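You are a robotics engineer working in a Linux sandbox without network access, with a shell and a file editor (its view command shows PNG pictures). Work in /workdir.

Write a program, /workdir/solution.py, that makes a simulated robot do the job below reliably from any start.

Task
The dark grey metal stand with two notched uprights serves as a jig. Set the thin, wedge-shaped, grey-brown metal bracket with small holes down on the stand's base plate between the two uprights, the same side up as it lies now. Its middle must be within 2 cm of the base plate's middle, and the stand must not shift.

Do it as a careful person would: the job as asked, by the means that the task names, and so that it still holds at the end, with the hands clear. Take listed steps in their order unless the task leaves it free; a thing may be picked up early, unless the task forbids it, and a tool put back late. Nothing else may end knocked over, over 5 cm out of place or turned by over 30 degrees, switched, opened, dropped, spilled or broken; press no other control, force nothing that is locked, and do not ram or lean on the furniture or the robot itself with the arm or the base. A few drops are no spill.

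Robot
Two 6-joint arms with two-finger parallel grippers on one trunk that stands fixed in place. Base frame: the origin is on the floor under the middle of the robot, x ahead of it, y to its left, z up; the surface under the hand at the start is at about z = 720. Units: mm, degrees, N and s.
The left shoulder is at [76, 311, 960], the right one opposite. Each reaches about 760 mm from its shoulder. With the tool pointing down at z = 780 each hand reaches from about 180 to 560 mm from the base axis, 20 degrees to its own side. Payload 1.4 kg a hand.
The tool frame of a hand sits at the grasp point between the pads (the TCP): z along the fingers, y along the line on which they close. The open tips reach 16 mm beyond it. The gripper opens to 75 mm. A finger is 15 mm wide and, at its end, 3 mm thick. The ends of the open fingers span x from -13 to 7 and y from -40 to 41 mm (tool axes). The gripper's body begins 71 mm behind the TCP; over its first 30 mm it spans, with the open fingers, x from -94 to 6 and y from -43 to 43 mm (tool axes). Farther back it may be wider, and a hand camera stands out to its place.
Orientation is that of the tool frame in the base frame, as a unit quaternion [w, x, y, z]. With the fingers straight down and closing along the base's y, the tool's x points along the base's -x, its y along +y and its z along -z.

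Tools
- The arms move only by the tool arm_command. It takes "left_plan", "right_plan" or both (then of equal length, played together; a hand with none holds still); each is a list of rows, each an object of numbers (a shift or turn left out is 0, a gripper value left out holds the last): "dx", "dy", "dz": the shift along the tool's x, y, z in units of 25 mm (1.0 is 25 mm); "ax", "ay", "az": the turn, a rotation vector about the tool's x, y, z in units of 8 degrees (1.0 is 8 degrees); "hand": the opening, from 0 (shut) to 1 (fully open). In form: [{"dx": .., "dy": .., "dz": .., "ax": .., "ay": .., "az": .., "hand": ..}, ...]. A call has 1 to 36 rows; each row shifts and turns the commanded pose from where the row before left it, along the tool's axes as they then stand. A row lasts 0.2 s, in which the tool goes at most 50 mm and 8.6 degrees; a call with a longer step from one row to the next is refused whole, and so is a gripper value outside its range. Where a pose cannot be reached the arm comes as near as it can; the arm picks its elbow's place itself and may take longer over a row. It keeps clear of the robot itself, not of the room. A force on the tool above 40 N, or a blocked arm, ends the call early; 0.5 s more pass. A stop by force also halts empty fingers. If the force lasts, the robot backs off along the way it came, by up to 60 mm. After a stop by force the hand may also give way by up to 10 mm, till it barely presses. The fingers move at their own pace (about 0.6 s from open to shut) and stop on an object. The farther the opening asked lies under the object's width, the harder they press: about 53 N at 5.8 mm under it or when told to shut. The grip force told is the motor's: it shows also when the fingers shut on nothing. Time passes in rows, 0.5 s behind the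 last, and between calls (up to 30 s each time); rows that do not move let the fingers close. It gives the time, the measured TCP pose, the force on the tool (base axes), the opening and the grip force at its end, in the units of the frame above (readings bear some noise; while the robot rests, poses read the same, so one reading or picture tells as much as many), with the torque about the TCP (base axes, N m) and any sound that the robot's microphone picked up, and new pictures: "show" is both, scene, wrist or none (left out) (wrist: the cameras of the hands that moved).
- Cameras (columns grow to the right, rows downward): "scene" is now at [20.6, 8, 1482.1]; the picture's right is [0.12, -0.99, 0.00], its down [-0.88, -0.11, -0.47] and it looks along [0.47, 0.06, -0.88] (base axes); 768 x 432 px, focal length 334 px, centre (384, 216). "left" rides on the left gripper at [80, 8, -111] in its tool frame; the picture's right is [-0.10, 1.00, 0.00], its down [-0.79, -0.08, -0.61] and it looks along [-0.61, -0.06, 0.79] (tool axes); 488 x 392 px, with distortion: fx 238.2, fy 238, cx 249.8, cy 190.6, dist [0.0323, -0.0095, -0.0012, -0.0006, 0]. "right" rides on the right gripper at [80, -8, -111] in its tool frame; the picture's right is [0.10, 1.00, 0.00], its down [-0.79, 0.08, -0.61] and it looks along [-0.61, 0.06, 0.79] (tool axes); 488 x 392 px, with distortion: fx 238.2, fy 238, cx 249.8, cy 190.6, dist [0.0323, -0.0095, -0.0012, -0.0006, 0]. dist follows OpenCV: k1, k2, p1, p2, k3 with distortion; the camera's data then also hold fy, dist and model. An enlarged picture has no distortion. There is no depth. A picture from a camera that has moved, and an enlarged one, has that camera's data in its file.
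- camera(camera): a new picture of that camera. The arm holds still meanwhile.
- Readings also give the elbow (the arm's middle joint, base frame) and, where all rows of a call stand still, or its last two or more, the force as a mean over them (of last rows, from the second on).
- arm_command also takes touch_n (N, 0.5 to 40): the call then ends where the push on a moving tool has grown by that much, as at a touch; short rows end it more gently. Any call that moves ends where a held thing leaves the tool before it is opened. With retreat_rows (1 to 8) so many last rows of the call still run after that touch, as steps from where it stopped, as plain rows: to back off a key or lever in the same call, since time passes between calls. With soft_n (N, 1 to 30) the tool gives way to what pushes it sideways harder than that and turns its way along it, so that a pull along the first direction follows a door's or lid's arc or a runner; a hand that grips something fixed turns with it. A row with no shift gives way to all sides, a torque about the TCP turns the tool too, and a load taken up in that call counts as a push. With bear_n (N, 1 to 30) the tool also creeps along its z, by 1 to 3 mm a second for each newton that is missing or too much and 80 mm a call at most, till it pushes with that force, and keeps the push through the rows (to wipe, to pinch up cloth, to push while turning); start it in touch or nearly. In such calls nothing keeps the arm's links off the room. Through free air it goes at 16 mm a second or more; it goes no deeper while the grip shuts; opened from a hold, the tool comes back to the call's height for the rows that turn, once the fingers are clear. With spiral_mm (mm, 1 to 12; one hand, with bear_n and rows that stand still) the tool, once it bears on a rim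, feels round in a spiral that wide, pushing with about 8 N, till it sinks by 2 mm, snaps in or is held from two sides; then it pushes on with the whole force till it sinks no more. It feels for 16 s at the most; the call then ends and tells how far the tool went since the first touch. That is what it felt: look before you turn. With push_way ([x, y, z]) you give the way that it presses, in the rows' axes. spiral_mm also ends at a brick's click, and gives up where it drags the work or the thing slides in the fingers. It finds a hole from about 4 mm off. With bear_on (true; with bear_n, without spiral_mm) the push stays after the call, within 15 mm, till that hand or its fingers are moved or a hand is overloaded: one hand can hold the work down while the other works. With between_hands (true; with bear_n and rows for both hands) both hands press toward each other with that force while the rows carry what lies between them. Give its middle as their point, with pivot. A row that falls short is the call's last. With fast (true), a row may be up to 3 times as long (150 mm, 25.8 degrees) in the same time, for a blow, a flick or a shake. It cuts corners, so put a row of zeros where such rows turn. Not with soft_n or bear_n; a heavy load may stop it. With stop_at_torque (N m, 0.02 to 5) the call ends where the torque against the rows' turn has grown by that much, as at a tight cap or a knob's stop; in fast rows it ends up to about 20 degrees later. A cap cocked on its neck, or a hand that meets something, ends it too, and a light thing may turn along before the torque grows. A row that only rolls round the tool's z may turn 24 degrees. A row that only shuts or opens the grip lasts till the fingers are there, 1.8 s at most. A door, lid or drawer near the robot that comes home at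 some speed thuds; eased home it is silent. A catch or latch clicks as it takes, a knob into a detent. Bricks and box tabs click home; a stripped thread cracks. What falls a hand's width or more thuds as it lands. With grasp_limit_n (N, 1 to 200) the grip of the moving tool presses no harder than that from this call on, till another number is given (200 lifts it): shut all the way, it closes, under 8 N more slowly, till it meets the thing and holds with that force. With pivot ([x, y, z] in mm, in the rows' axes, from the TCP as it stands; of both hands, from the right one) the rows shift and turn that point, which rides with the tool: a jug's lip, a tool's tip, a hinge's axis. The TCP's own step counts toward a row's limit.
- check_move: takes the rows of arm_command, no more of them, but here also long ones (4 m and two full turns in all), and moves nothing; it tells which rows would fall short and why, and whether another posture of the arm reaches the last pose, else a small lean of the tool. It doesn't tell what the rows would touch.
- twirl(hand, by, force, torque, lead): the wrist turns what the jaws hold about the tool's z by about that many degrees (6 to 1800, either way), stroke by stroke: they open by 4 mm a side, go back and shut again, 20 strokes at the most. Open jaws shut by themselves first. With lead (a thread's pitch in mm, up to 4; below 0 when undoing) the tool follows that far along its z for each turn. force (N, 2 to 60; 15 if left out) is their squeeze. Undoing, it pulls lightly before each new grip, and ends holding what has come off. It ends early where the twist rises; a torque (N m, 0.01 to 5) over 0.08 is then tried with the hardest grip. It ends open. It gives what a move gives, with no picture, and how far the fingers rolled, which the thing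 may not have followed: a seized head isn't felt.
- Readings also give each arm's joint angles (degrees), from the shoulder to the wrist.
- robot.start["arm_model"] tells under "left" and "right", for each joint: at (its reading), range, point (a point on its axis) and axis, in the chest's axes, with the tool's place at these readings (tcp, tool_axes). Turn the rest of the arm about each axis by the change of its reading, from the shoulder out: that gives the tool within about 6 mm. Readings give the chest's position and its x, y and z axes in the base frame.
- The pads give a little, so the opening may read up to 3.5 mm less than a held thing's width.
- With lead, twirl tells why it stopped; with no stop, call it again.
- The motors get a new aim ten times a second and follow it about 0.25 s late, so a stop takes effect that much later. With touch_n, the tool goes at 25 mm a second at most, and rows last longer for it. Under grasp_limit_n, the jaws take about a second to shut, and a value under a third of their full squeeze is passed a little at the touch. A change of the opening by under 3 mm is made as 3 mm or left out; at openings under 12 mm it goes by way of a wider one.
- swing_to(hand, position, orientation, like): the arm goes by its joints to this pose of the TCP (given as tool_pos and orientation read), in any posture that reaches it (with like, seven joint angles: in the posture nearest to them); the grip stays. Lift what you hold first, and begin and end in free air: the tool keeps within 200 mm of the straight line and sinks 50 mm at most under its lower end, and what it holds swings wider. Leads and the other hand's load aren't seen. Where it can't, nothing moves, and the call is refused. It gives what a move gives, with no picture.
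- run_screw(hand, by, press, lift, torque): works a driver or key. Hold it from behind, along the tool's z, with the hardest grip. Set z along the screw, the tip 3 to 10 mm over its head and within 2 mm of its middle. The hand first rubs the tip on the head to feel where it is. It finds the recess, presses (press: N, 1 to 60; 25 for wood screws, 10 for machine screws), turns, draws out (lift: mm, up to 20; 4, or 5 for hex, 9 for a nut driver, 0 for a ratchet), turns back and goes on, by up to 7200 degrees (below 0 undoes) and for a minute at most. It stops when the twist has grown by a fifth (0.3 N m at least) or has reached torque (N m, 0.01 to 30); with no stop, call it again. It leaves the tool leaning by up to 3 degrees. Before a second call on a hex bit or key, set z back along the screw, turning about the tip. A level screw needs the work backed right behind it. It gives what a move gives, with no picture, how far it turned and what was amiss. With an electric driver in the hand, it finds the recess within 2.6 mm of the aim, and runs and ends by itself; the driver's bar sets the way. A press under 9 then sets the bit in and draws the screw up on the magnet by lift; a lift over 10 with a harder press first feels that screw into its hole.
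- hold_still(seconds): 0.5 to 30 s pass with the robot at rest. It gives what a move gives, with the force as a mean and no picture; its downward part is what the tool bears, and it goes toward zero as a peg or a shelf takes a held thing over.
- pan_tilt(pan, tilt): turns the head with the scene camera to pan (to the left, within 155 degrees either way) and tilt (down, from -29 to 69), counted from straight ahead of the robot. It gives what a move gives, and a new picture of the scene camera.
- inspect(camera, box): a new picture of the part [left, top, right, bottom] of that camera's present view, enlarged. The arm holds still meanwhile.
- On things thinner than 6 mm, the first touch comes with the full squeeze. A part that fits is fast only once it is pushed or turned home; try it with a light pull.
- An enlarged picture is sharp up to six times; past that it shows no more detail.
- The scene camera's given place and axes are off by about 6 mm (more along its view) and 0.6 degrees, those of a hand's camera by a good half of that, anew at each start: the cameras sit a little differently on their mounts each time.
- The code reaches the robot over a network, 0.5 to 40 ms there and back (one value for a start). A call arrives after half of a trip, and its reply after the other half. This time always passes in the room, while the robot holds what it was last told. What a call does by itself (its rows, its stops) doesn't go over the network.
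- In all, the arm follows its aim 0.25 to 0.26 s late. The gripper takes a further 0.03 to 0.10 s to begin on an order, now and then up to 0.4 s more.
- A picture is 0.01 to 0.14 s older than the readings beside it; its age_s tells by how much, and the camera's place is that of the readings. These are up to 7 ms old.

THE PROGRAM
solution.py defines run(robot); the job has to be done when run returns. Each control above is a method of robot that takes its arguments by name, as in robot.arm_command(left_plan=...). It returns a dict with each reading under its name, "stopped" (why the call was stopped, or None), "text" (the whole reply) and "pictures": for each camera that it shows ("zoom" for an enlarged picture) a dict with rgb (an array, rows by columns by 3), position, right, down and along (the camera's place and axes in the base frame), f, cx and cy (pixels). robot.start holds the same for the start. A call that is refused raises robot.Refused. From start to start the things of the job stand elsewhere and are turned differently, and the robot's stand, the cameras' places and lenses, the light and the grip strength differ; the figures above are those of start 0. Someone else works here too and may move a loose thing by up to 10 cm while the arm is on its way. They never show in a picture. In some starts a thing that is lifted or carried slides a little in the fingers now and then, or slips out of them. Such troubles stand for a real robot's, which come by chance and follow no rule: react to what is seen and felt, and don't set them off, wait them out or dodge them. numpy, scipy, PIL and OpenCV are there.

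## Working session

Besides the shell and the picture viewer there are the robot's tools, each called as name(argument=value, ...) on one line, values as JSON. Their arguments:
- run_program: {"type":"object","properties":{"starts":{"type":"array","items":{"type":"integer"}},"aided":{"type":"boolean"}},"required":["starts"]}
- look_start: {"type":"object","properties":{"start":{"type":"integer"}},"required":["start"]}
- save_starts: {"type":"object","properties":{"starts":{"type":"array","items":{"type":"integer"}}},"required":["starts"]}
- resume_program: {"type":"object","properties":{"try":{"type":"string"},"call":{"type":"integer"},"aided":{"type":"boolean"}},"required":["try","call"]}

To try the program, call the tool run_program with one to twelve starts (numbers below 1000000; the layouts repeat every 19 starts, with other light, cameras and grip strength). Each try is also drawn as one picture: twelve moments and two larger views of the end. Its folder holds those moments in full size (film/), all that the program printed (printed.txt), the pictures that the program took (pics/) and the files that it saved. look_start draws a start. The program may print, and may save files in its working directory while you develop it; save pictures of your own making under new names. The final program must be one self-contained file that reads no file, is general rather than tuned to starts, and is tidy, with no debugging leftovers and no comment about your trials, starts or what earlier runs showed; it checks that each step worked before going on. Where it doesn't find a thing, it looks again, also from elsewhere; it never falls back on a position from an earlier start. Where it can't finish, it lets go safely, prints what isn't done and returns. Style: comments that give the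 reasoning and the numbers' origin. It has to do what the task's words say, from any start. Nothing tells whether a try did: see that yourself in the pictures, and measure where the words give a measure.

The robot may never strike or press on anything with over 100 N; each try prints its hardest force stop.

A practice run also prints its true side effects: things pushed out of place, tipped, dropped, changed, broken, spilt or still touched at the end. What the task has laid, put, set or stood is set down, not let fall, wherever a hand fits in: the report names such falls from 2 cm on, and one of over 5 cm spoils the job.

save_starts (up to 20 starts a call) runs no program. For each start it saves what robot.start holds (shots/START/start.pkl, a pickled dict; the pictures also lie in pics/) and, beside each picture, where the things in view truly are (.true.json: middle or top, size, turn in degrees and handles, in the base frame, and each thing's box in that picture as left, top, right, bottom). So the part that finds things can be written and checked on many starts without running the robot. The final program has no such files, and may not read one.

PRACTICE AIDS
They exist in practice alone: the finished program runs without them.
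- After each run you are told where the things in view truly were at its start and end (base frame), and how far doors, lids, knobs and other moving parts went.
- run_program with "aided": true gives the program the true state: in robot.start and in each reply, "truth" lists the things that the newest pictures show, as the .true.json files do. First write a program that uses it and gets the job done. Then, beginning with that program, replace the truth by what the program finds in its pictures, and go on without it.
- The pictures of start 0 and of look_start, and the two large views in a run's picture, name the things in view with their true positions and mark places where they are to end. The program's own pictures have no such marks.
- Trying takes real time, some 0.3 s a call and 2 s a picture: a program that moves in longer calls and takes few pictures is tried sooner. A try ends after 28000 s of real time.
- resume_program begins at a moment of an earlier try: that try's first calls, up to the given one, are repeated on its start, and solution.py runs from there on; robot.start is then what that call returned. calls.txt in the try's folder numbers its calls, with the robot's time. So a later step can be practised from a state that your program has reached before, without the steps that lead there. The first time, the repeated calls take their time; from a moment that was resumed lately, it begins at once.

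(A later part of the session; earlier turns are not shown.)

View /workdir/runs/025_start972948/film.png

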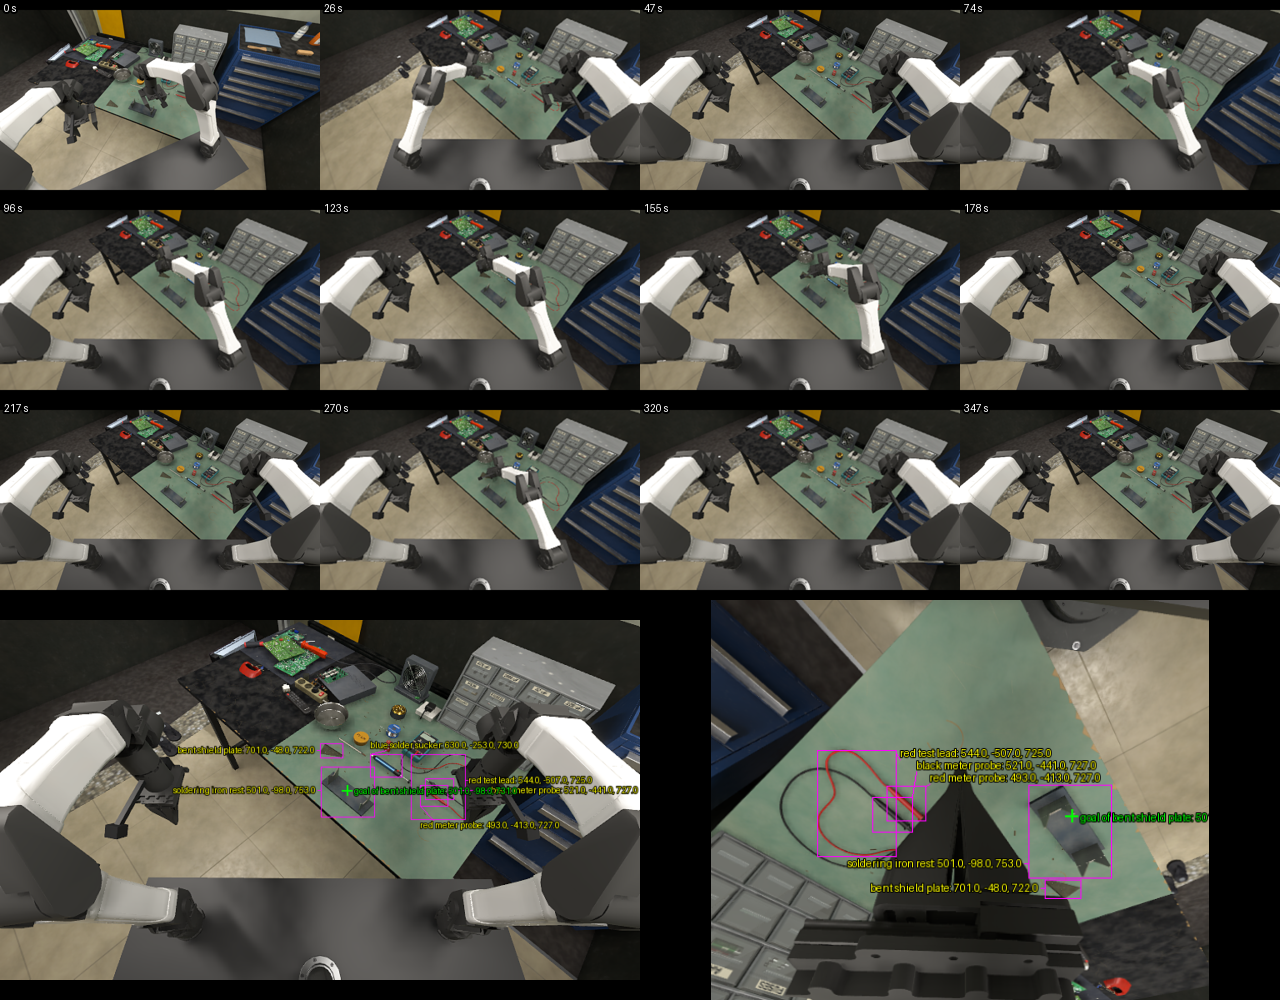

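```bash
cd /workdir; cat src/b_vision.py; cat dev/spy.py; cat dev/build.sh; cat dev/sum.py; cat dev/nominal.py dev/nominal2.py; cat runs/025_start972948/printed.txt
```

```text
# --------------------------------------------------------------------------------------- seeing

# A colour is (brightness, greenness, blueness) on a logarithmic scale, less that of the green mat
# in the same picture. This takes out each camera's gain and cast. Values as measured in pictures.
MAT, BROWN, STEEL = np.array([[0.0, 0.0, 0.0], [-0.5, -0.07, -0.22], [-0.3, -0.14, 0.07]], np.float32)
SPREAD = np.array([0.35, 0.045, 0.1], np.float32)

Shape = namedtuple("Shape", "colour outline heights")  # heights: of the outline's edges in turn
RECTANGLE = np.array([[0.5, -0.5], [0.5, 0.5], [-0.5, 0.5], [-0.5, -0.5]])
BRACKET = Shape(BROWN, BRACKET_OUTLINE, (SHEET, LIP_HEIGHT, SHEET, SHEET))
# The uprights mirror their surroundings, so the stand is told by its plate. The head sees all of
# that; a hand's camera looks from so low that it sees only the bay between the uprights.
PLATE = Shape(STEEL, RECTANGLE * [PLATE_LENGTH, PLATE_WIDTH], (PLATE_TOP,) * 4)
BAY = Shape(STEEL, RECTANGLE * [2 * UPRIGHT_X - UPRIGHT_THICKNESS, PLATE_WIDTH], (PLATE_TOP,) * 4)


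def likeness(colours, colour):
    """From 1 for this very colour to 0 for quite another. Shade counts for less than glare."""
    off = (colours - colour) / SPREAD
    off[..., 0] *= np.where(off[..., 0] < 0, 0.5, 1.0)
    return np.exp(-0.5 * np.sum(off ** 2, axis=-1))


class View:
    """A picture and its camera. Where the picture shows nothing of use, its colours are NaN."""

    def __init__(self, picture):
        self.place = np.array(picture["position"], float)
        self.axes = np.array([picture["right"], picture["down"], picture["along"]], float)
        self.focal = np.array([picture["f"], picture.get("fy", picture["f"])])
        self.centre = np.array([picture["cx"], picture["cy"]]) - 0.5
        self.distortion = picture.get("dist", np.zeros(5))[:2]  # the other terms come to under a pixel
        smooth = cv2.GaussianBlur(np.asarray(picture["rgb"], np.float32), (0, 0), 1.0)
        red, green, blue = cv2.split(np.log(smooth + 8.0))  # the offset tames the grain in the dark
        colours = np.dstack([(red + green + blue) / 3, green - (red + blue) / 2, blue - red])
        # The mat is the greenest of the large areas that are neither dark, blue nor yellow.
        plain = colours[(np.abs(colours[..., 2]) < 0.35) & (colours[..., 0] > np.median(colours[..., 0]) - 0.3)]
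        self.colours = colours - np.median(plain[plain[:, 1] >= np.percentile(plain[:, 1], 90) - 0.05], axis=0)

    def corrected(self, correction):
        """The same picture, with its camera moved by this pose."""
        view = copy.copy(self)
        view.place, view.axes = apply(correction, self.place[None])[0], self.axes @ correction[:3, :3].T
        return view

    def pixels(self, points):
        local = (points - self.place) @ self.axes.T
        flat = local[..., :2] / np.maximum(local[..., 2:], 1.0)
        square = np.minimum(np.sum(flat ** 2, axis=-1, keepdims=True), 2.5)  # the picture's corners are at 1.8
        return flat * (1 + self.distortion[0] * square + self.distortion[1] * square ** 2) * self.focal + self.centre

    def at(self, pixels):
        """The colours at a table of pixel places."""
        return cv2.remap(self.colours, np.clip(pixels, -9, 9999).astype(np.float32), None, cv2.INTER_LINEAR,
                         borderValue=(np.nan,) * 3)

    def cover(self, points, margin, colour=np.nan):
        """Blank out, or paint over, what these points span and so many pixels round it."""
        hull = cv2.convexHull(np.clip(self.pixels(points), -9999, 9999).round().astype(np.int32))
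        mask = cv2.fillConvexPoly(np.zeros(self.colours.shape[:2], np.uint8), hull, 1)
        self.colours[cv2.dilate(mask, disc(margin)) > 0] = colour

    def box_round(self, points):
        """The part of the picture that holds these points, as inspect takes it."""
        pixels = np.clip(self.pixels(points), 0, self.colours.shape[1::-1])
        return [int(side) for side in (*pixels.min(axis=0), *pixels.max(axis=0))]

    def from_above(self, pose, reach, cell):
        """The colours of this frame's xy plane, in square cells: rows along x, columns along y."""
        line = np.arange(-round(reach / cell), round(reach / cell) + 1) * cell
        grid = np.stack([*np.meshgrid(line, line, indexing="ij"), np.zeros((len(line),) * 2)], axis=-1)
        return self.at(self.pixels(apply(pose, grid)))


def disc(radius):
    return cv2.getStructuringElement(cv2.MORPH_ELLIPSE, (2 * round(radius) + 1,) * 2)


def filled(outline, size):
    """A square mask of this size, filled within an outline given in cells from its middle."""
    corners = ((outline[:, ::-1] + size // 2) * 16).round().astype(np.int32)
    return cv2.fillConvexPoly(np.zeros((size, size), np.float32), cv2.convexHull(corners), 1.0, shift=4)


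def search(view, shape, around, reach, yaws, count=1):
    """Where in this frame's plane the shape's colour fills its outline and is absent just outside.

    Returns the best places as (score, pose); the score is 1 for a perfect match.
    """
    cell, rim = 2.0, 4
    half = int(np.linalg.norm(shape.outline, axis=1).max() / cell) + rim + 2
    like = likeness(view.from_above(around @ shift(z=shape.heights[0]), reach + half * cell, cell), shape.colour)
    like, known = np.nan_to_num(like).astype(np.float32), np.isfinite(like).astype(np.float32)

    def mean(mask, if_hidden):
        total, seen = (cv2.matchTemplate(layer, mask, cv2.TM_CCORR) / mask.sum() for layer in (like, known))
        doubt = np.maximum(0.4 - seen, 0.0)  # a place that is mostly out of sight must not win
        return (total + doubt * if_hidden) / (seen + doubt)

    scores = []
    for yaw in yaws:
        inside = filled(shape.outline @ turn(z=yaw)[:2, :2].T / cell, 2 * half + 1)
        scores.append(mean(inside, 0.0) - mean(cv2.dilate(inside, disc(rim)) - inside, 1.0))
    best, which = np.max(scores, axis=0), np.argmax(scores, axis=0)
    found = []
    for _ in range(count):
        row, column = np.unravel_index(best.argmax(), best.shape)
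        x, y = (np.array([row, column]) - len(best) // 2) * cell
        found.append((float(best[row, column]), around @ shift(x, y) @ turn(z=yaws[which[row, column]])))
        cv2.circle(best, (int(column), int(row)), half, -1.0, -1)
    return found


def silhouette(view, shape, pose):
    """Points every 3 mm along the shape's edges as the camera sees them, and their normals in the picture."""
    eye = apply(inverse(pose), view.place[None])[0]
    points, ways = [], []
    for a, b, height in zip(shape.outline, np.roll(shape.outline, -1, axis=0), shape.heights):
        length = np.linalg.norm(b - a)
        way = (b - a) / length
        faces_eye = np.dot(eye[:2] - a, [way[1], -way[0]]) > 0
        for along in np.arange(2.0, length - 1.0, 3.0):
            points.append([*(a + way * along), 0.0 if faces_eye else height])
            ways.append([*way, 0.0])
    points = np.array(points)
    ways = view.pixels(apply(pose, points + ways)) - view.pixels(apply(pose, points))
    normals = ways[:, ::-1] * [-1, 1]
    return points, normals / np.maximum(np.linalg.norm(normals, axis=1, keepdims=True), 1e-9)


def find_edges(view, colour, pixels, normals, reach):
    """Along each normal, how far away the colour ends and how clearly; NaN where that is hidden."""
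    width = 3
    offsets = np.arange(-reach - width - 0.5, reach + width + 1.0)
    beside = normals[:, ::-1] * [-1, 1]
    lines = np.mean([view.at((pixels + beside * side)[:, None] + offsets[:, None] * normals[:, None])
                     for side in (-1.0, 0.0, 1.0)], axis=0)
    means = np.lib.stride_tricks.sliding_window_view(lines, width, axis=1).mean(axis=-1)
    like = np.sqrt(likeness(means, colour))
    shaded = np.clip((-0.6 - means[..., 0]) / 0.3, 0.0, 1.0)  # side faces and the lip are nearly black
    contrast = np.linalg.norm((means[:, width:] - means[:, :-width]) / SPREAD, axis=-1)
    strength = contrast * np.maximum(like, shaded)[:, :-width] * (1.0 - 0.8 * like[:, width:])
    hidden = np.isnan(strength[:, reach + 1])
    strength = np.nan_to_num(strength)
    rows, peak = np.arange(len(pixels)), strength[:, 1:-1].argmax(axis=1) + 1
    before, top, after = (strength[rows, peak + step] for step in (-1, 0, 1))
    fraction = np.clip(0.5 * (after - before) / np.maximum(2 * top - before - after, 1e-6), -1.0, 1.0)
    return peak - reach - 1 + fraction, np.where(hidden, np.nan, top)


def fit(view, shape, guess, leeway):
    """The pose at which the shape's edges lie on those in the picture, and the share of them that do.

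    leeway says how far off the guess may well be: along its x, y and z, and about them.
    """
    def posed(change):
        return guess @ shift(*change[:3]) @ turn(*change[3:])

    change, leeway = np.zeros(6), np.array(leeway, float)
    scale = view.focal[0] / np.linalg.norm(guess[:3, 3] - view.place)  # pixels to the mm
    for reach in (round(7 * scale) + 2, round(4 * scale) + 2, round(2 * scale) + 2, 3):
        points, normals = silhouette(view, shape, posed(change))
        pixels = view.pixels(apply(posed(change), points))
        offsets, strength = find_edges(view, shape.colour, pixels, normals, reach)
        targets = pixels + offsets[:, None] * normals
        clear = np.clip(np.nan_to_num(strength) - 0.5, 0.0, 1.0)

        def misses(change):
            return np.sum((view.pixels(apply(posed(change), points)) - targets) * normals, axis=1)

        for tolerance in (reach, reach / 2, reach / 3):
            miss = misses(change)
            slopes = np.array([misses(change + step) - miss for step in np.eye(6) * 0.01]) / 0.01
            # Neighbouring points err alike, so each counts as if it were good to 2 pixels only.
            weighted = slopes * clear / (1 + (miss / tolerance) ** 2) ** 2 / 2.0 ** 2
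            change = change - np.linalg.solve(weighted @ slopes.T + np.diag(leeway ** -2.0),
                                              weighted @ miss + change / leeway ** 2)
    matched = np.sum((clear > 0.3) & (np.abs(misses(change)) < 1.0 + 0.7 * scale))
    return posed(change), matched / max(np.isfinite(strength).sum(), 0.4 * len(points))


def find_near(view, shape, guesses, reach, leeway):
    """The best pose of the shape near any of the guesses, and how good it is, from 0 to 2."""
    found = []
    for guess in guesses:
        score, rough = search(view, shape, guess, reach, np.arange(-12, 13, 4))[0]
        pose, share = fit(view, shape, rough, leeway)
        found.append((pose, score + share))
    return max(found, key=lambda pair: pair[1])


class Ground:
    """A map of the mat: how far each place is from its rim and from the loose things on it."""

    CELL = 2.0

    def __init__(self, view, stand, bracket):
        _, parts, sizes, _ = cv2.connectedComponentsWithStats(self.green(view))
        largest = parts == 1 + sizes[1:, cv2.CC_STAT_AREA].argmax()
        mat = cv2.fillConvexPoly(np.zeros(parts.shape, np.uint8), cv2.convexHull(np.argwhere(largest)[:, ::-1]), 1)
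        view.cover(apply(bracket, BRACKET_CORNERS), 6, MAT)
        faintly_green = self.green(view, 0.05)
        for box in (PLATE_BOX, upright_box(1), upright_box(-1)):
            view.cover(apply(stand, box_corners(*box)), 6, MAT)
        self.under_stand = cv2.erode(np.uint8(self.green(view) > faintly_green), disc(1))
        # The rim itself is worn and stained, and a spot of under 100 square mm is no thing either.
        _, parts, sizes, _ = cv2.connectedComponentsWithStats(np.uint8(cv2.erode(mat, disc(6)) > self.green(view)))
        free = (parts == 0) | (sizes[parts, cv2.CC_STAT_AREA] * self.CELL ** 2 < 100.0)
        self.rim, self.things = (cv2.distanceTransform(np.uint8(mask), cv2.DIST_L2, 5) * self.CELL
                                 for mask in (mat, free))

    def green(self, view, least=0.2):
        """Where the mat shows. The median takes out specks and stains under 5 mm wide."""
        return cv2.medianBlur(np.uint8(likeness(view.from_above(WORK_AREA, WORK_REACH, self.CELL), MAT) > least), 5)

    def bared(self, view):
        """The area in which a new view shows plain mat where the stand was. An arm in the way adds none."""
        return np.sum(self.under_stand & self.green(view, 0.5)) * self.CELL ** 2

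    def cells(self, points):
        cells = np.round((points[..., :2] - WORK_AREA[:2, 3]) / self.CELL).astype(int) + len(self.rim) // 2
        return tuple(np.moveaxis(np.clip(cells, 0, len(self.rim) - 1), -1, 0))

    def to_rim(self, points):
        return self.rim[self.cells(points)]

    def to_things(self, points):
        return self.things[self.cells(points)]


# ==== practice-only logging
import pickle,builtins
np.set_printoptions(precision=1,suppress=True,linewidth=200)
LOG=open('log.txt','w')
def log(*a): builtins.print(*a,file=LOG,flush=True)
def print(*a): log('>>>',*a); builtins.print(*a)
DATA=[]
def tpose(t):
    if t['name'].startswith('bent'): return shift(*t['centre'][:2],t['centre'][2]-2.3)@turn(z=t['yaw'])
    return shift(*t['centre'][:2],720)@turn(z=t['yaw']+90)
class Spy:
    def __init__(s,r): s.r=r; s.start=r.start; s.Refused=r.Refused; s.T={}; s.all={}; s.note(r.start); s.pic=None
    def note(s,rep):
        for t in rep.get('truth',[]):
            k=t['name']
            if k in s.all and (s.all[k]['centre']!=t['centre'] or s.all[k].get('yaw')!=t.get('yaw')): log('      truth',k[:12],t['centre'],t.get('yaw'),t.get('tilt'))
            s.all[k]=t
            if k in('bent shield plate','soldering iron rest'): s.T[k[0]]=t
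    def __getattr__(s,n):
        def f(**k):
            rep=getattr(s.r,n)(**k)
            if n=='arm_command':
                h=[x for x in k if x.endswith('plan')][0][:-5]
                log(f"  {rep['time']:.1f}",h,len(k[h+'_plan']),rep[h+'_tool_pos'],rep[h+'_contact_force'],rep[h+'_width'],rep['stopped'] or '')
                if rep['stopped']: log(rep['text'])
                for q in rep:
                    if not q.startswith(('left_','right_','chest','head')) and q not in('stopped','time','text','pictures','truth') and 'allow a turn' not in q: log('>>> KEY',q,rep[q])
            s.note(rep)
            for p in rep.get('pictures',{}).values(): s.pic=p
            return rep
        return f
SPY=[]
def desc(p): return p.arm.side,round(slope_of(p.grip@turn(y=180))),round(yaw_of(p.grip))
def rv(p): return Rotation.from_matrix(p[:3,:3]).as_rotvec(degrees=True)
_fn=find_near
def find_near(view,shape,guesses,reach,leeway):
    pose,m=_fn(view,shape,guesses,reach,leeway); r=SPY[0]
    nm={id(BRACKET):'bracket',id(PLATE):'plate',id(BAY):'bay'}[id(shape)]
    d=inverse(guesses[0])@pose
    log('    see',len(DATA),nm,len(guesses),'match %.2f'%m,pose[:3,3],'%.0f'%yaw_of(pose),'vs guess',d[:3,3],rv(d))
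    arms={a.side:(a.pose,a.opening) for a in SPY[1].arms}
    DATA.append(dict(tag=nm,pic=r.pic,T=dict(r.T),guesses=guesses,reach=reach,leeway=leeway,pose=pose,match=m,arms=arms,place=view.place))
    return pose,m
_mp=make_plan
def make_plan(a,b,s,g):
    p=_mp(a,b,s,g)
    log('PLAN',p and (type(p).__name__,desc(p),[r[:2,3].round() for r in p.route] if isinstance(p,Pinch) else p.way)); return p
_sv=Job.take_stock
def survey(j):
    d=_sv(j); T=SPY[0].T; o=''
    rel=(inverse(j.stand)@j.bracket)[:2,3]
    if 'b' in T and 's' in T:
        tr=j.stand[:2,:2].T@(np.array(T['b']['centre'][:2])-T['s']['centre'][:2])
        o=f"TRUE rel {tr} err {rel-tr} abs {j.bracket[:2,3]-T['b']['centre'][:2]}"
    log('SURVEY',j.lookout.camera,j.bracket[:3,3],round(yaw_of(j.bracket)),j.stand[:2,3],round(yaw_of(j.stand)),'rel',rel,o); return d
Job.take_stock=survey
_ba=Ground.bared
def bared(g,v):
    a=_ba(g,v); log('    bared',a); return a
Ground.bared=bared
_tb=Job.touch_bracket
def touch_bracket(j,arm,grip,seen):
    _tb(j,arm,grip,seen); log('    offset',arm.offsets[-1],'miss',(inverse(DATA[-1]['pose']@grip)@arm.pose)[:3,3])
Job.touch_bracket=touch_bracket
_sh=Job.see_held
def see_held(j,arm,view,grip):
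    try: return _sh(j,arm,view,grip)
    finally: log('    held',*[('%.2f'%d['match'],(inverse(d['pose']@shift(*PINCH_AT)@turn(z=LIP_HEADING))@arm.pose)[:3,3].round().tolist()) for d in DATA[-2:]])
Job.see_held=see_held
_g0=Arm.go
def go0(arm,*a,**k):
    _g0(arm,*a,**k); log('       lag',arm.lag(),'h %.0f'%(arm.pose[2,3]-720))
Arm.go=go0
_ji=Job.__init__
def init(j,r): _ji(j,r); SPY.append(j)
Job.__init__=init
_run=run
def run(robot):
    SPY.append(Spy(robot))
    try: _run(SPY[0])
    finally: pickle.dump(DATA,open('data2.pkl','wb'))
#!/bin/sh
cd /workdir; cat src/a_head.py src/b_vision.py src/c_plan.py src/d_job.py "$@" > solution.py; python -c "import ast;ast.parse(open('solution.py').read())"; wc -l solution.py
import sys,glob,re,numpy as np
M={}
for f in sorted(glob.glob(f'runs/{sys.argv[1]}_*/log.txt')):
    L=open(f).read().split('\n'); print(f.split('/')[1])
    for l in L:
        m=re.match(r'\s+see \d+ (\w+) (\d) match ([\d.]+)',l)
        if m: M.setdefault(m[1]+m[2],[]).append(float(m[3]))
        if l.startswith('PLAN'): print('   ',re.sub(r'array|\[array.*','',l)[5:])
        elif l.startswith('    offset'): print('   ',l)
        elif l.startswith('>>>'): print('   ',l)
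        elif l.startswith('    bared') and float(l.split()[1])>0: print('   ',l)
        elif 'truth' in l and 'bent' not in l and l.startswith('   '): print('   ',l)
    H=[l.split('held')[1] for l in L if l.startswith('    held')]; print('     held',H[0] if H else '',H[-1] if H else '')
    S=[l for l in L if l.startswith('SURVEY')]; print('    ',S[-1][S[-1].index('rel'):] if S else '')
for k,v in M.items(): print(k,len(v),np.sort(v)[:8],np.median(v))
import sys
src=open('dev/mc.py').read().split("def one(d)")[0]
src=src.replace("src/c_plan.py",sys.argv[1])
exec(src)
def one(d):
    stand,b,g=scene(d); seq=[]; t=time.time()
    for n in range(6):
        p=make_plan(ARMS,b,stand,g)
        if p is None: seq.append('X'); break
        if isinstance(p,Pinch): seq.append(('P',p.arm.side,len(p.route))); break
        seq.append((p.arm.side,p.way.tolist())); b=shift(*p.way)@b
    return d[9:],seq
if __name__=='__main__':
    ds=sorted(glob.glob('runs/011_*'))+[f'runs/012_start{n}' for n in range(55,62)]
    for r in mp.Pool().map(one,ds,1): print(r)
import sys
src=open('dev/mc.py').read().split("def one(d)")[0]
src=src.replace("src/c_plan.py",sys.argv[1])
exec(src)
def one(d):
    stand,b,g=scene(d); seq=[]; t=time.time()
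    for n in range(6):
        p=make_plan(ARMS,b,stand,g)
        if p is None: seq.append('X'); break
        if isinstance(p,Pinch): seq.append(('P',p.arm.side,len(p.route))); break
        seq.append((p.arm.side,p.way.tolist())); b=shift(*p.way)@b
    return d[9:],seq
if __name__=='__main__':
    ds=sorted(glob.glob('runs/024_*')+glob.glob('runs/021_*'))
    for r in mp.Pool().map(one,ds,1): print(r)
Looking again: the bracket lies 14 mm from where it was thought to be.
Not done: the bracket is not on the middle of the base plate; it still lies 208 mm from there.
```

```bash
cd /workdir; dev/build.sh dev/spy.py; cat dev/pocket2.py dev/miss2.py; cat dev/mc.py; ls dev
```

```text
1031 solution.py
import sys
src=open('dev/mc.py').read().split("def one(d)")[0]
exec(src)
def one(d):
    stand,b,g=scene(d); out=d+f' b {b[:2,3].round()} s {stand[:2,3].round()}\n'
    for y in range(0,-81,-10):
        out+=f'{y:4d} '
        for x in range(-120,-19,10):
            p=shift(x,y)@b; pts=apply(p,BRACKET_POINTS)
            if g.to_rim(p[:3,3])<38: c='r'
            elif gap_to_plate(pts,stand)<5: c='p'
            else: c=next((k for k,care in (('4',1.5),('3',1.0),('2',.75),('1',.5),('0',.3)) if plan_pinch(ARMS,p,stand,g,care)),'.')
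            out+=(c+'/%02d/%02d'%(g.to_rim(p[:3,3]),min(99,gap_to_plate(pts,stand))) if c not in 'rp' else c).ljust(8)
        out+='\n'
    return out
if __name__=='__main__':
    for r in mp.Pool().map(one,['runs/011_start53','runs/024_start141166','runs/024_start515162','runs/024_start867764'],1): print(r)
import sys,glob,pickle,re
exec(open('src/a_head.py').read()); exec(open('src/b_vision.py').read())
np.set_printoptions(precision=1,suppress=True,linewidth=200)
rows=[]
def nums(s): return np.array(re.findall(r'-?\d+\.?\d*',s),float)
for d in sorted(sum([glob.glob(f'runs/{n}_*') for n in sys.argv[1:]],[])):
    try: D=pickle.load(open(d+'/data2.pkl','rb'))
    except Exception as e: continue
    L=open(d+'/log.txt').read().split('\n'); kind=None; cur=None; pos=None; pend=None
    for l in L:
        if l.startswith('SURVEY'):
            p=nums(l[l.index('['):l.index(']')])[:2]; yaw=float(l[l.index(']')+1:].split()[0])
            if pend is not None: pend['moved']=p-pos; pend['turn']=(yaw-yaw0+180)%360-180; pend=None
            pos,yaw0=p,yaw; kind=None
        m=re.match(r"PLAN \('Slide', \('(\w+)', (\d+), (-?\d+)\), (.*)",l)
        if m: kind=1; side,tilt,way=m[1],int(m[2]),nums(m[4]); sees=0; continue
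        if l.startswith('    offset') and kind and cur: pend=cur; kind=None
        if l.startswith('>>> Look'): kind=None
        m=re.match(r'\s+see (\d+) bracket 1 match ([\d.]+)',l)
        if m and kind:
            sees+=1
            if sees>=3:
                e=D[int(m[1])]; hand=e['arms'][side][0]
                miss=(inverse(e['pose']@shift(*PRESS_AT)@turn(z=LIP_HEADING))@hand)[:3,3]
                roll=0 if abs(hand[2,0])>abs(hand[2,1]) else int(90*np.sign(hand[2,1]))
                lean=(inverse(e['pose']@turn(z=LIP_HEADING))@hand)[:2,2]
                cur=dict(d=d[5:],side=side,tilt=tilt,roll=roll,miss=miss,way=way,match=m[2],lean=round(np.degrees(np.arctan2(lean[1],lean[0]))),seen_tilt=round(slope_of(inverse(e['pose'])@hand@turn(y=180)))); rows.append(cur)
for r in sorted(rows,key=lambda r:(r['roll'],r['tilt'])):
    print(r['d'].ljust(17),r['side'][0],'roll',r['roll'],'tilt',r['tilt'],r['seen_tilt'],'lean',r['lean'],r['match'],r['miss'],*(('way',r['way'],'err',r['moved']-r['way'],'turn',r['turn']) if 'moved' in r else ('rejected',)))
exec(open('dev/data.py').read())
exec(open('src/c_plan.py').read())
exec(open('src/d_job.py').read())
import json,time,multiprocessing as mp
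cv2.setNumThreads(1)
def load(f):
    j=json.load(open(f[:-4]+'.json')); j['rgb']=cv2.imread(f)[:,:,::-1]; return j
class Fake:
    def __init__(s,fs): s.fs=list(fs)
    def inspect(s,**k): return {'pictures':{'zoom':load(s.fs.pop(0))}}
class A:
    def __init__(s,side,sign): s.side=side; s.sign=sign; s.tried=[]
    def offset(s): return np.zeros(3)
ARMS=A('left',1.),A('right',-1.)
def scene(d):
    fs=sorted(glob.glob(d+'/pics/*.png')); i=[k for k,f in enumerate(fs) if 'scene' in f][1]
    return Lookout(Fake(fs[i+1:]),'scene',{'pictures':{'scene':load(fs[i])}}).survey()
def one(d):
    stand0,b0,g=scene(d); rng=np.random.default_rng(abs(hash(d))%1000); out=[]
    for k in range(int(sys.argv[1])):
        for _ in range(500):
            r,a=rng.uniform(30,100),rng.uniform(0,6.283); m=shift(r*np.cos(a),r*np.sin(a))
            if k%4==3: stand,b=m@stand0@turn(z=rng.uniform(-15,15)),b0
            else: stand,b=stand0,m@b0@turn(z=rng.uniform(-1,1)*float(sys.argv[2]))
            pts=apply(b,BRACKET_POINTS); sp=apply(stand,np.array([[x,y,0] for x in np.linspace(-99,99,12) for y in(-34,0,34)]))
            if gap_to_plate(pts,stand)>3 and ((g.to_rim(sp).min()>0 and g.to_things(sp).min()>3) if k%4==3 else (g.to_rim(pts).min()>0 and g.to_things(pts).min()>5)): break
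        else:
            print(d,k,'no sample',flush=True); continue
        b1=b; seq=''; tm=0
        for n in range(8):
            t=time.time(); p=make_plan(ARMS,b,stand,g); tm=max(tm,time.time()-t)
            if p is None: seq+='X'; break
            if isinstance(p,Pinch): seq+='P'; break
            seq+='s'; L=np.linalg.norm(p.way)
            b=shift(*(p.way*rng.uniform(.85,1)+rng.normal(0,5,2)))@b@turn(z=rng.normal(0,.08*L))
            if g.to_rim(b[:3,3])<10: seq+='F'; break
        out.append((d[9:],k%4==3,seq,round(tm,1),b1[:2,3].round().tolist(),round(yaw_of(b1)),stand[:2,3].round().tolist(),b[:2,3].round().tolist(),round(yaw_of(b)))); print(out[-1],flush=True)
    return out
if __name__=='__main__':
    ds=sorted(glob.glob('runs/011_*'))+[f'runs/012_start{n}' for n in range(55,62)]
    R=sum(mp.Pool().map(one,ds,1),[])
    import collections
    print(collections.Counter((r[1],r[2]) for r in R)); print('max time',sorted(r[3] for r in R)[-5:])
    for r in R:
        if r[2][-1]!='P': print(r)
build.sh
c_plan_b.py
cal.py
cal2.py
cover.py
data.py
e1.py
e2.py
e3.py
e4.py
e4b.py
e5.py
fault1.py
fault2.py
fault3.py
fault4.py
gm.py
held.py
held2.py
lib.py
mc.py
mc_edge.py
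mc_tr.py
miss.py
miss2.py
mont.py
mv.py
nominal.py
nominal2.py
pocket.py
pocket2.py
spy.py
stub.py
sum.py
t1.py
t2.py
t3.py
t4.py
t5.py
t6.py
tg.py
tp.py
tp2.py
tv1.py
tv10.py
tv11.py
tv2.py
tv3.py
tv4.py
tv5.py
tv6.py
tv7.py
tv8.py
tv9.py
```

run_program(starts=[972948,230124,697206])

```text
start 972948: the program ran to its end; ended at 103 s after 98 calls; force stops 0; side effects: none; picture: runs/026_start972948/film.png
truly, at the start (base frame, mm): bent shield plate middle [628.0, 93.0, 722.0], turned -135.0 degrees; soldering iron rest middle [501.0, -98.0, 753.0], turned -45.0 degrees; solder sucker release button middle [589.0, -295.0, 743.0], slid to -0.0 (shut 0.0, open 3.0); blue solder sucker middle [630.0, -253.0, 730.0], turned -135.0 degrees; red meter probe middle [493.0, -413.0, 727.0], turned -135.0 degrees; black meter probe middle [521.0, -441.0, 727.0], turned -135.0 degrees; block battery middle [714.0, -276.0, 744.0], turned -125.0 degrees; small flux brush middle [726.0, -132.0, 724.0], turned -133.0 degrees; flux tin lid middle [764.0, -170.0, 739.0], turned -135.0 degrees; red test lead middle [544.0, -507.0, 725.0]; tin of flux paste middle [764.0, -170.0, 730.0], turned -135.0 degrees
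truly, at the end (base frame, mm): bent shield plate middle [500.0, -99.0, 730.0], turned -135.0 degrees; soldering iron rest middle [501.0, -98.0, 753.0], turned -45.0 degrees; red meter probe middle [493.0, -413.0, 727.0], turned -135.0 degrees; black meter probe middle [521.0, -441.0, 727.0], turned -135.0 degrees; solder sucker plunger middle [553.0, -331.0, 730.0], slid to -0.0 (shut 0.0, open 36.0); red test lead middle [544.0, -507.0, 725.0]; blue solder sucker middle [630.0, -253.0, 730.0], turned -135.0 degrees
truly, parts that move: solder sucker release button slides from 0 (shut) to 3 (open) mm: -0 at the start, -0 to -0 on the way, -0 at the end; solder sucker plunger slides from 0 (shut) to 36 (open) mm: -0 at the start, -0 to -0 on the way, -0 at the end; red strip switch turns from -12 (shut) to 12 (open) degrees: -12 at the start, -12 to -12 on the way, -12 at the end; multimeter dial turns from 0 (shut) to 180 (open) degrees: 0 at the start, 0 to 0 on the way, 0 at the end
Done: the bracket lies on the base plate, 1 mm from its middle.

start 230124: the program ran to its end; ended at 367 s after 300 calls; force stops 0; side effects: none; picture: runs/026_start230124/film.png
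truly, at the start (base frame, mm): bent shield plate middle [628.0, 93.0, 722.0], turned -135.0 degrees; soldering iron rest middle [501.0, -98.0, 753.0], turned -45.0 degrees; solder sucker release button middle [589.0, -295.0, 743.0], slid to -0.0 (shut 0.0, open 3.0); red meter probe middle [493.0, -413.0, 727.0], turned -135.0 degrees; blue solder sucker middle [630.0, -253.0, 730.0], turned -135.0 degrees; black meter probe middle [521.0, -441.0, 727.0], turned -135.0 degrees; block battery middle [714.0, -276.0, 744.0], turned -125.0 degrees; red test lead middle [544.0, -507.0, 725.0]; small flux brush middle [726.0, -132.0, 724.0], turned -133.0 degrees; multimeter dial middle [713.0, -402.0, 757.0], turned to 0.0 degrees (shut 0.0, open 180.0); flux tin lid middle [764.0, -170.0, 739.0], turned -135.0 degrees; black test lead middle [580.0, -525.0, 724.0]; tin of flux paste middle [764.0, -170.0, 730.0], turned -135.0 degrees
truly, at the end (base frame, mm): bent shield plate middle [496.0, -102.0, 730.0], turned -135.0 degrees; soldering iron rest middle [495.0, -101.0, 753.0], turned -46.0 degrees; red meter probe middle [493.0, -413.0, 727.0], turned -135.0 degrees; black meter probe middle [521.0, -441.0, 727.0], turned -135.0 degrees; solder sucker plunger middle [553.0, -331.0, 730.0], slid to -0.0 (shut 0.0, open 36.0); red test lead middle [544.0, -507.0, 725.0]; blue solder sucker middle [630.0, -253.0, 730.0], turned -135.0 degrees
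truly, parts that move: solder sucker release button slides from 0 (shut) to 3 (open) mm: -0 at the start, -0 to -0 on the way, -0 at the end; multimeter dial turns from 0 (shut) to 180 (open) degrees: 0 at the start, 0 to 0 on the way, 0 at the end; solder sucker plunger slides from 0 (shut) to 36 (open) mm: -0 at the start, -0 to -0 on the way, -0 at the end; red strip switch turns from -12 (shut) to 12 (open) degrees: -12 at the start, -12 to -12 on the way, -12 at the end
Done: the bracket lies on the base plate, 3 mm from its middle.

start 697206: the program ran to its end; ended at 58 s after 60 calls; force stops 0; side effects: none; picture: runs/026_start697206/film.png
truly, at the start (base frame, mm): bent shield plate middle [657.0, 114.0, 722.0], turned -135.0 degrees; soldering iron rest middle [361.0, -144.0, 753.0], turned -45.0 degrees; solder sucker release button middle [518.0, -295.0, 743.0], slid to -0.0 (shut 0.0, open 3.0); solder sucker plunger middle [482.0, -331.0, 730.0], slid to -0.0 (shut 0.0, open 36.0); blue solder sucker middle [560.0, -253.0, 730.0], turned -135.0 degrees; red meter probe middle [422.0, -413.0, 727.0], turned -135.0 degrees; small flux brush middle [655.0, -132.0, 724.0], turned -133.0 degrees; block battery middle [643.0, -276.0, 744.0], turned -125.0 degrees; black meter probe middle [450.0, -441.0, 727.0], turned -135.0 degrees; flux tin lid middle [693.0, -170.0, 739.0], turned -135.0 degrees; tin of flux paste middle [693.0, -170.0, 730.0], turned -135.0 degrees; multimeter dial middle [643.0, -402.0, 757.0], turned to 0.0 degrees (shut 0.0, open 180.0); red test lead middle [473.0, -507.0, 725.0]; teal multimeter middle [651.0, -410.0, 741.0], turned -135.0 degrees; reel of solder wire middle [741.0, -300.0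, 737.0], turned -135.0 degrees; black test lead middle [509.0, -525.0, 724.0]
truly, at the end (base frame, mm): bent shield plate middle [362.0, -144.0, 730.0], turned -134.0 degrees; soldering iron rest middle [361.0, -144.0, 753.0], turned -45.0 degrees; red meter probe middle [422.0, -413.0, 727.0], turned -135.0 degrees; black meter probe middle [450.0, -441.0, 727.0], turned -135.0 degrees; solder sucker plunger middle [482.0, -331.0, 730.0], slid to -0.0 (shut 0.0, open 36.0); red test lead middle [473.0, -507.0, 725.0]; blue solder sucker middle [560.0, -253.0, 730.0], turned -135.0 degrees; black test lead middle [509.0, -525.0, 724.0]
truly, parts that move: solder sucker release button slides from 0 (shut) to 3 (open) mm: -0 at the start, -0 to -0 on the way, -0 at the end; solder sucker plunger slides from 0 (shut) to 36 (open) mm: -0 at the start, -0 to -0 on the way, -0 at the end; multimeter dial turns from 0 (shut) to 180 (open) degrees: 0 at the start, 0 to 0 on the way, 0 at the end; red strip switch turns from -12 (shut) to 12 (open) degrees: -12 at the start, -12 to -12 on the way, -12 at the end
Done: the bracket lies on the base plate, 4 mm from its middle.
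```

```bash
cd /workdir; python dev/sum.py 026; grep -E "SURVEY|PLAN|>>>" runs/026_start230124/log.txt | cut -c1-170; python dev/miss2.py 026
```

```text
026_start230124
    ('Slide', ('left', 45, 26), ([  20, -140]))
        offset [-8.6 -6.8  9.4] miss [-0.8 -2.5  3.7]
    ('Slide', ('right', 45, 42), ([  0, -80]))
        offset [-9.2  4.6 11.3] miss [-2.1  1.   3.2]
    ('Slide', ('right', 45, -139), ([-20, -40]))
        offset [-12.3  10.6  14.9] miss [4.6 5.9 1.4]
    ('Slide', ('right', 45, -139), ([-40, -20]))
        offset [-12.2   9.8  15.2] miss [1.9 3.8 1. ]
    ('Slide', ('right', 45, 40), ([-20, -40]))
        offset [-9.7  6.2 16.1] miss [0.6 0.6 4.8]
    ('Slide', ('right', 45, 41), ([  0, -40]))
        offset [-9.5  5.9 16.6] miss [-2.1  0.6  5.5]
    ('Slide', ('right', 45, -141), ([-40,   0]))
        offset [-12.4   9.7  16.8] miss [5.2 5.4 4.4]
    ('Slide', ('right', 45, 40), ([  0, -40]))
        offset [-9.9  5.8 16.4] miss [-1.2  0.8  4.4]
    ('Slide', ('right', 45, 37), ([  0, -40]))
        offset [-9.1  5.  16.2] miss [-0.6 -0.2  5.2]
    ('Slide', ('right', 45, -145), ([-40,  20]))
        offset [-12.8  10.3  15.8] miss [5.3 5.5 4. ]
    ('Slide', ('right', 45, -145), ([-40,  20]))
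        offset [-11.9   8.9  15.4] miss [4.5 3.4 1.8]
    ('Slide', ('right', 45, 36), ([  0, -40]))
        offset [-9.5  4.7 15.3] miss [-0.1  0.7  4.2]
    ('Slide', ('right', 35, -148), ([-80, -40]))
        offset [-8.5 11.7 14.4] miss [5.5 3.9 3.2]
    ('Slide', ('right', 35, -24), ([-20, -40]))
        offset [-8.8  4.1 11. ] miss [-5.8 -2.2  4. ]
    ('Pinch', ('right', 30, -18), 
        offset [-7.2  3.3 10.1] miss [-2.3 -0.3  3.5]
    >>> Done: the bracket lies on the base plate, 3 mm from its middle.
     held  ('1.82', [5.0, 2.0, -1.0]) ('1.60', [-5.0, -1.0, 9.0])  ('1.68', [6.0, 2.0, -2.0]) ('1.42', [15.0, 5.0, -3.0])
     rel [-0.3  0.7] 
026_start697206
    ('Slide', ('left', 35, 30), ([ -60, -160]))
        offset [-2.  -7.8  4.2] miss [ 2.5 -2.   1. ]
    ('Pinch', ('right', 35, -18), 
        offset [-1.9 -3.2  5.9] miss [-2.  -0.2  4.7]
    >>> Done: the bracket lies on the base plate, 4 mm from its middle.
     held  ('1.52', [2.0, 2.0, -1.0]) ('1.30', [21.0, 8.0, -7.0])  ('1.55', [4.0, 3.0, -2.0]) ('1.40', [8.0, 4.0, -0.0])
     rel [-1.4  0.5] 
026_start972948
    ('Slide', ('left', 45, 26), ([  20, -140]))
        offset [ 0.7 -1.3  4. ] miss [-0.8 -7.8  1.3]
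    ('Slide', ('right', 45, -103), ([-100, -120]))
        offset [-10.4   7.7  14.3] miss [2.2 2.8 1.9]
    ('Slide', ('right', 35, -114), ([-40, -80]))
        offset [-7.5 10.8 15.7] miss [3.1 3.6 3.3]
    ('Pinch', ('right', 35, -18), 
        offset [-1.9  0.2 13. ] miss [-0.9 -0.2  3.6]
    >>> Done: the bracket lies on the base plate, 1 mm from its middle.
     held  ('1.71', [2.0, 4.0, -1.0]) ('1.41', [-11.0, 2.0, 8.0])  ('1.63', [3.0, 4.0, -2.0]) ('1.52', [6.0, 6.0, 2.0])
     rel [1.9 0.8] 
plate1 24 [1.45 1.46 1.5  1.63 1.63 1.63 1.63 1.64] 1.65
bracket1 99 [1.34 1.41 1.47 1.5  1.51 1.52 1.54 1.54] 1.72
bracket3 12 [1.22 1.23 1.25 1.3  1.4  1.41 1.42 1.52] 1.415
bay1 7 [1.45 1.57 1.58 1.58 1.59 1.65 1.67] 1.58
SURVEY scene [637.1  89.8 720. ] -135 [ 509.6 -101. ] -135 rel [-225.2  -44.6] 
PLAN ('Slide', ('left', 45, 26), array([  20, -140]))
SURVEY scene [690.9   3.1 720. ] -105 [ 509.5 -101.3] -135 rel [-202.    54.6] 
PLAN ('Slide', ('right', 45, 42), array([  0, -80]))
SURVEY scene [712.  -29.9 720. ] -108 [ 506.9 -103.3] -135 rel [-197.6   92. ] 
PLAN ('Slide', ('right', 45, -139), array([-20, -40]))
SURVEY scene [709.6 -35.4 720. ] -108 [ 506.9 -103.6] -135 rel [-192.1   94. ] 
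PLAN ('Slide', ('right', 45, -139), array([-40, -20]))
SURVEY scene [706.1 -36.4 720. ] -108 [ 506.9 -103.4] -135 rel [-188.8   92.3] 
PLAN ('Slide', ('right', 45, 40), array([-20, -40]))
SURVEY scene [699.5 -46.4 720. ] -108 [ 505.4 -104.2] -135 rel [-178.9   95. ] 
PLAN ('Slide', ('right', 45, 41), array([  0, -40]))
SURVEY scene [706.3 -59.9 720. ] -108 [ 505.6 -104.3] -135 rel [-174.1  109.2] 
PLAN ('Slide', ('right', 45, -141), array([-40,   0]))
SURVEY scene [701.9 -60.6 720. ] -109 [ 505.5 -104.2] -135 rel [-170.6  106.8] 
PLAN ('Slide', ('right', 45, 40), array([  0, -40]))
SURVEY scene [707.3 -73.5 720. ] -107 [ 505.6 -104.4] -135 rel [-165.4  119.6] 
PLAN ('Slide', ('right', 45, 37), array([  0, -40]))
SURVEY scene [713.2 -84.6 720. ] -106 [ 505.5 -104.5] -135 rel [-161.9  131.5] 
PLAN ('Slide', ('right', 45, -145), array([-40,  20]))
SURVEY scene [709.5 -82.5 720. ] -106 [ 505.6 -104.2] -135 rel [-160.5  127.6] 
PLAN ('Slide', ('right', 45, -145), array([-40,  20]))
SURVEY scene [704.7 -79.  720. ] -106 [ 505.6 -104.1] -135 rel [-159.4  121.8] 
PLAN ('Slide', ('right', 45, 36), array([  0, -40]))
SURVEY scene [705.9 -91.6 720. ] -103 [ 504.1 -104.8] -135 rel [-153.2  132. ] 
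PLAN ('Slide', ('right', 35, -148), array([-80, -40]))
SURVEY scene [ 626.9 -131.1  720. ] -103 [ 504.1 -105. ] -135 rel [-69.3 104.7] 
PLAN ('Slide', ('right', 35, -24), array([-20, -40]))
SURVEY scene [ 603.5 -168.9  720. ] -104 [ 504.2 -104.8] -135 rel [-25.9 115.3] 
PLAN ('Pinch', ('right', 30, -18), [array([ 603., -169.]), array([ 504., -105.])])
SURVEY scene [ 504.8 -105.2  728. ] -135 [ 504.1 -104.9] -135 rel [-0.3  0.7] 
>>> Done: the bracket lies on the base plate, 3 mm from its middle.
026_start697206   l roll -90 tilt 35 37 lean -42 1.71 [-0.  -3.3  0.4] way [ -60. -160.] err [1.4 6.9] turn 1.0
026_start230124   l roll -90 tilt 45 45 lean -47 1.75 [ 3.6 -2.6 -0.9] way [  20. -140.] err [33.8 53.3] turn 30.0
026_start230124   r roll -90 tilt 45 46 lean -29 1.75 [ 2.4  1.1 -3. ] way [  0. -80.] err [21.1 47. ] turn -3.0
026_start230124   r roll -90 tilt 45 46 lean -32 1.62 [ 2.2 -2.1 -3.8] way [-20. -40.] err [13.4 30. ] turn 0.0
026_start230124   r roll -90 tilt 45 47 lean -32 1.69 [ 4.   0.  -4.3] way [  0. -40.] err [ 6.8 26.5] turn 0.0
026_start230124   r roll -90 tilt 45 46 lean -33 1.62 [ 2.8 -0.4 -3.7] way [  0. -40.] err [ 5.4 27.1] turn 2.0
026_start230124   r roll -90 tilt 45 47 lean -36 1.69 [ 3.4 -1.7 -3.6] way [  0. -40.] err [ 5.9 28.9] turn 1.0
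026_start230124   r roll -90 tilt 45 46 lean -38 1.73 [ 2.1 -1.5 -3.5] way [  0. -40.] err [ 1.2 27.4] turn 3.0
026_start972948   l roll -90 tilt 45 46 lean -46 1.77 [ 5.  -4.   4.6] way [  20. -140.] err [20.7 25. ] turn -6.0
026_start230124   r roll 0 tilt 35 35 lean -7 1.61 [ 6.8 -2.9  0.1] way [-20. -40.] err [-3.4  2.2] turn -1.0
026_start230124   r roll 90 tilt 35 38 lean -41 1.58 [ 7.4  1.  -0.4] way [-80. -40.] err [1.  0.5] turn 0.0
026_start972948   r roll 90 tilt 35 36 lean -8 1.63 [ 5.2  2.5 -0.6] way [-40. -80.] err [3.8 4. ] turn 0.0
026_start230124   r roll 90 tilt 45 46 lean -31 1.80 [6.8 1.3 3.2] way [-20. -40.] err [17.6 34.5] turn 0.0
026_start230124   r roll 90 tilt 45 45 lean -33 1.80 [ 3.8 -0.1  2. ] way [-40. -20.] err [36.5 19. ] turn 0.0
026_start230124   r roll 90 tilt 45 47 lean -34 1.78 [8.6 0.6 0.7] way [-40.   0.] err [35.6 -0.7] turn -1.0
026_start230124   r roll 90 tilt 45 47 lean -39 1.77 [8.6 0.  1.1] way [-40.  20.] err [ 36.3 -17.9] turn 0.0
026_start230124   r roll 90 tilt 45 46 lean -38 1.74 [5.7 1.4 1.1] way [-40.  20.] err [ 35.2 -16.5] turn 0.0
026_start972948   r roll 90 tilt 45 45 lean 4 1.67 [3.1 2.4 0.7] way [-100. -120.] err [92.7 96.9] turn 10.0
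```

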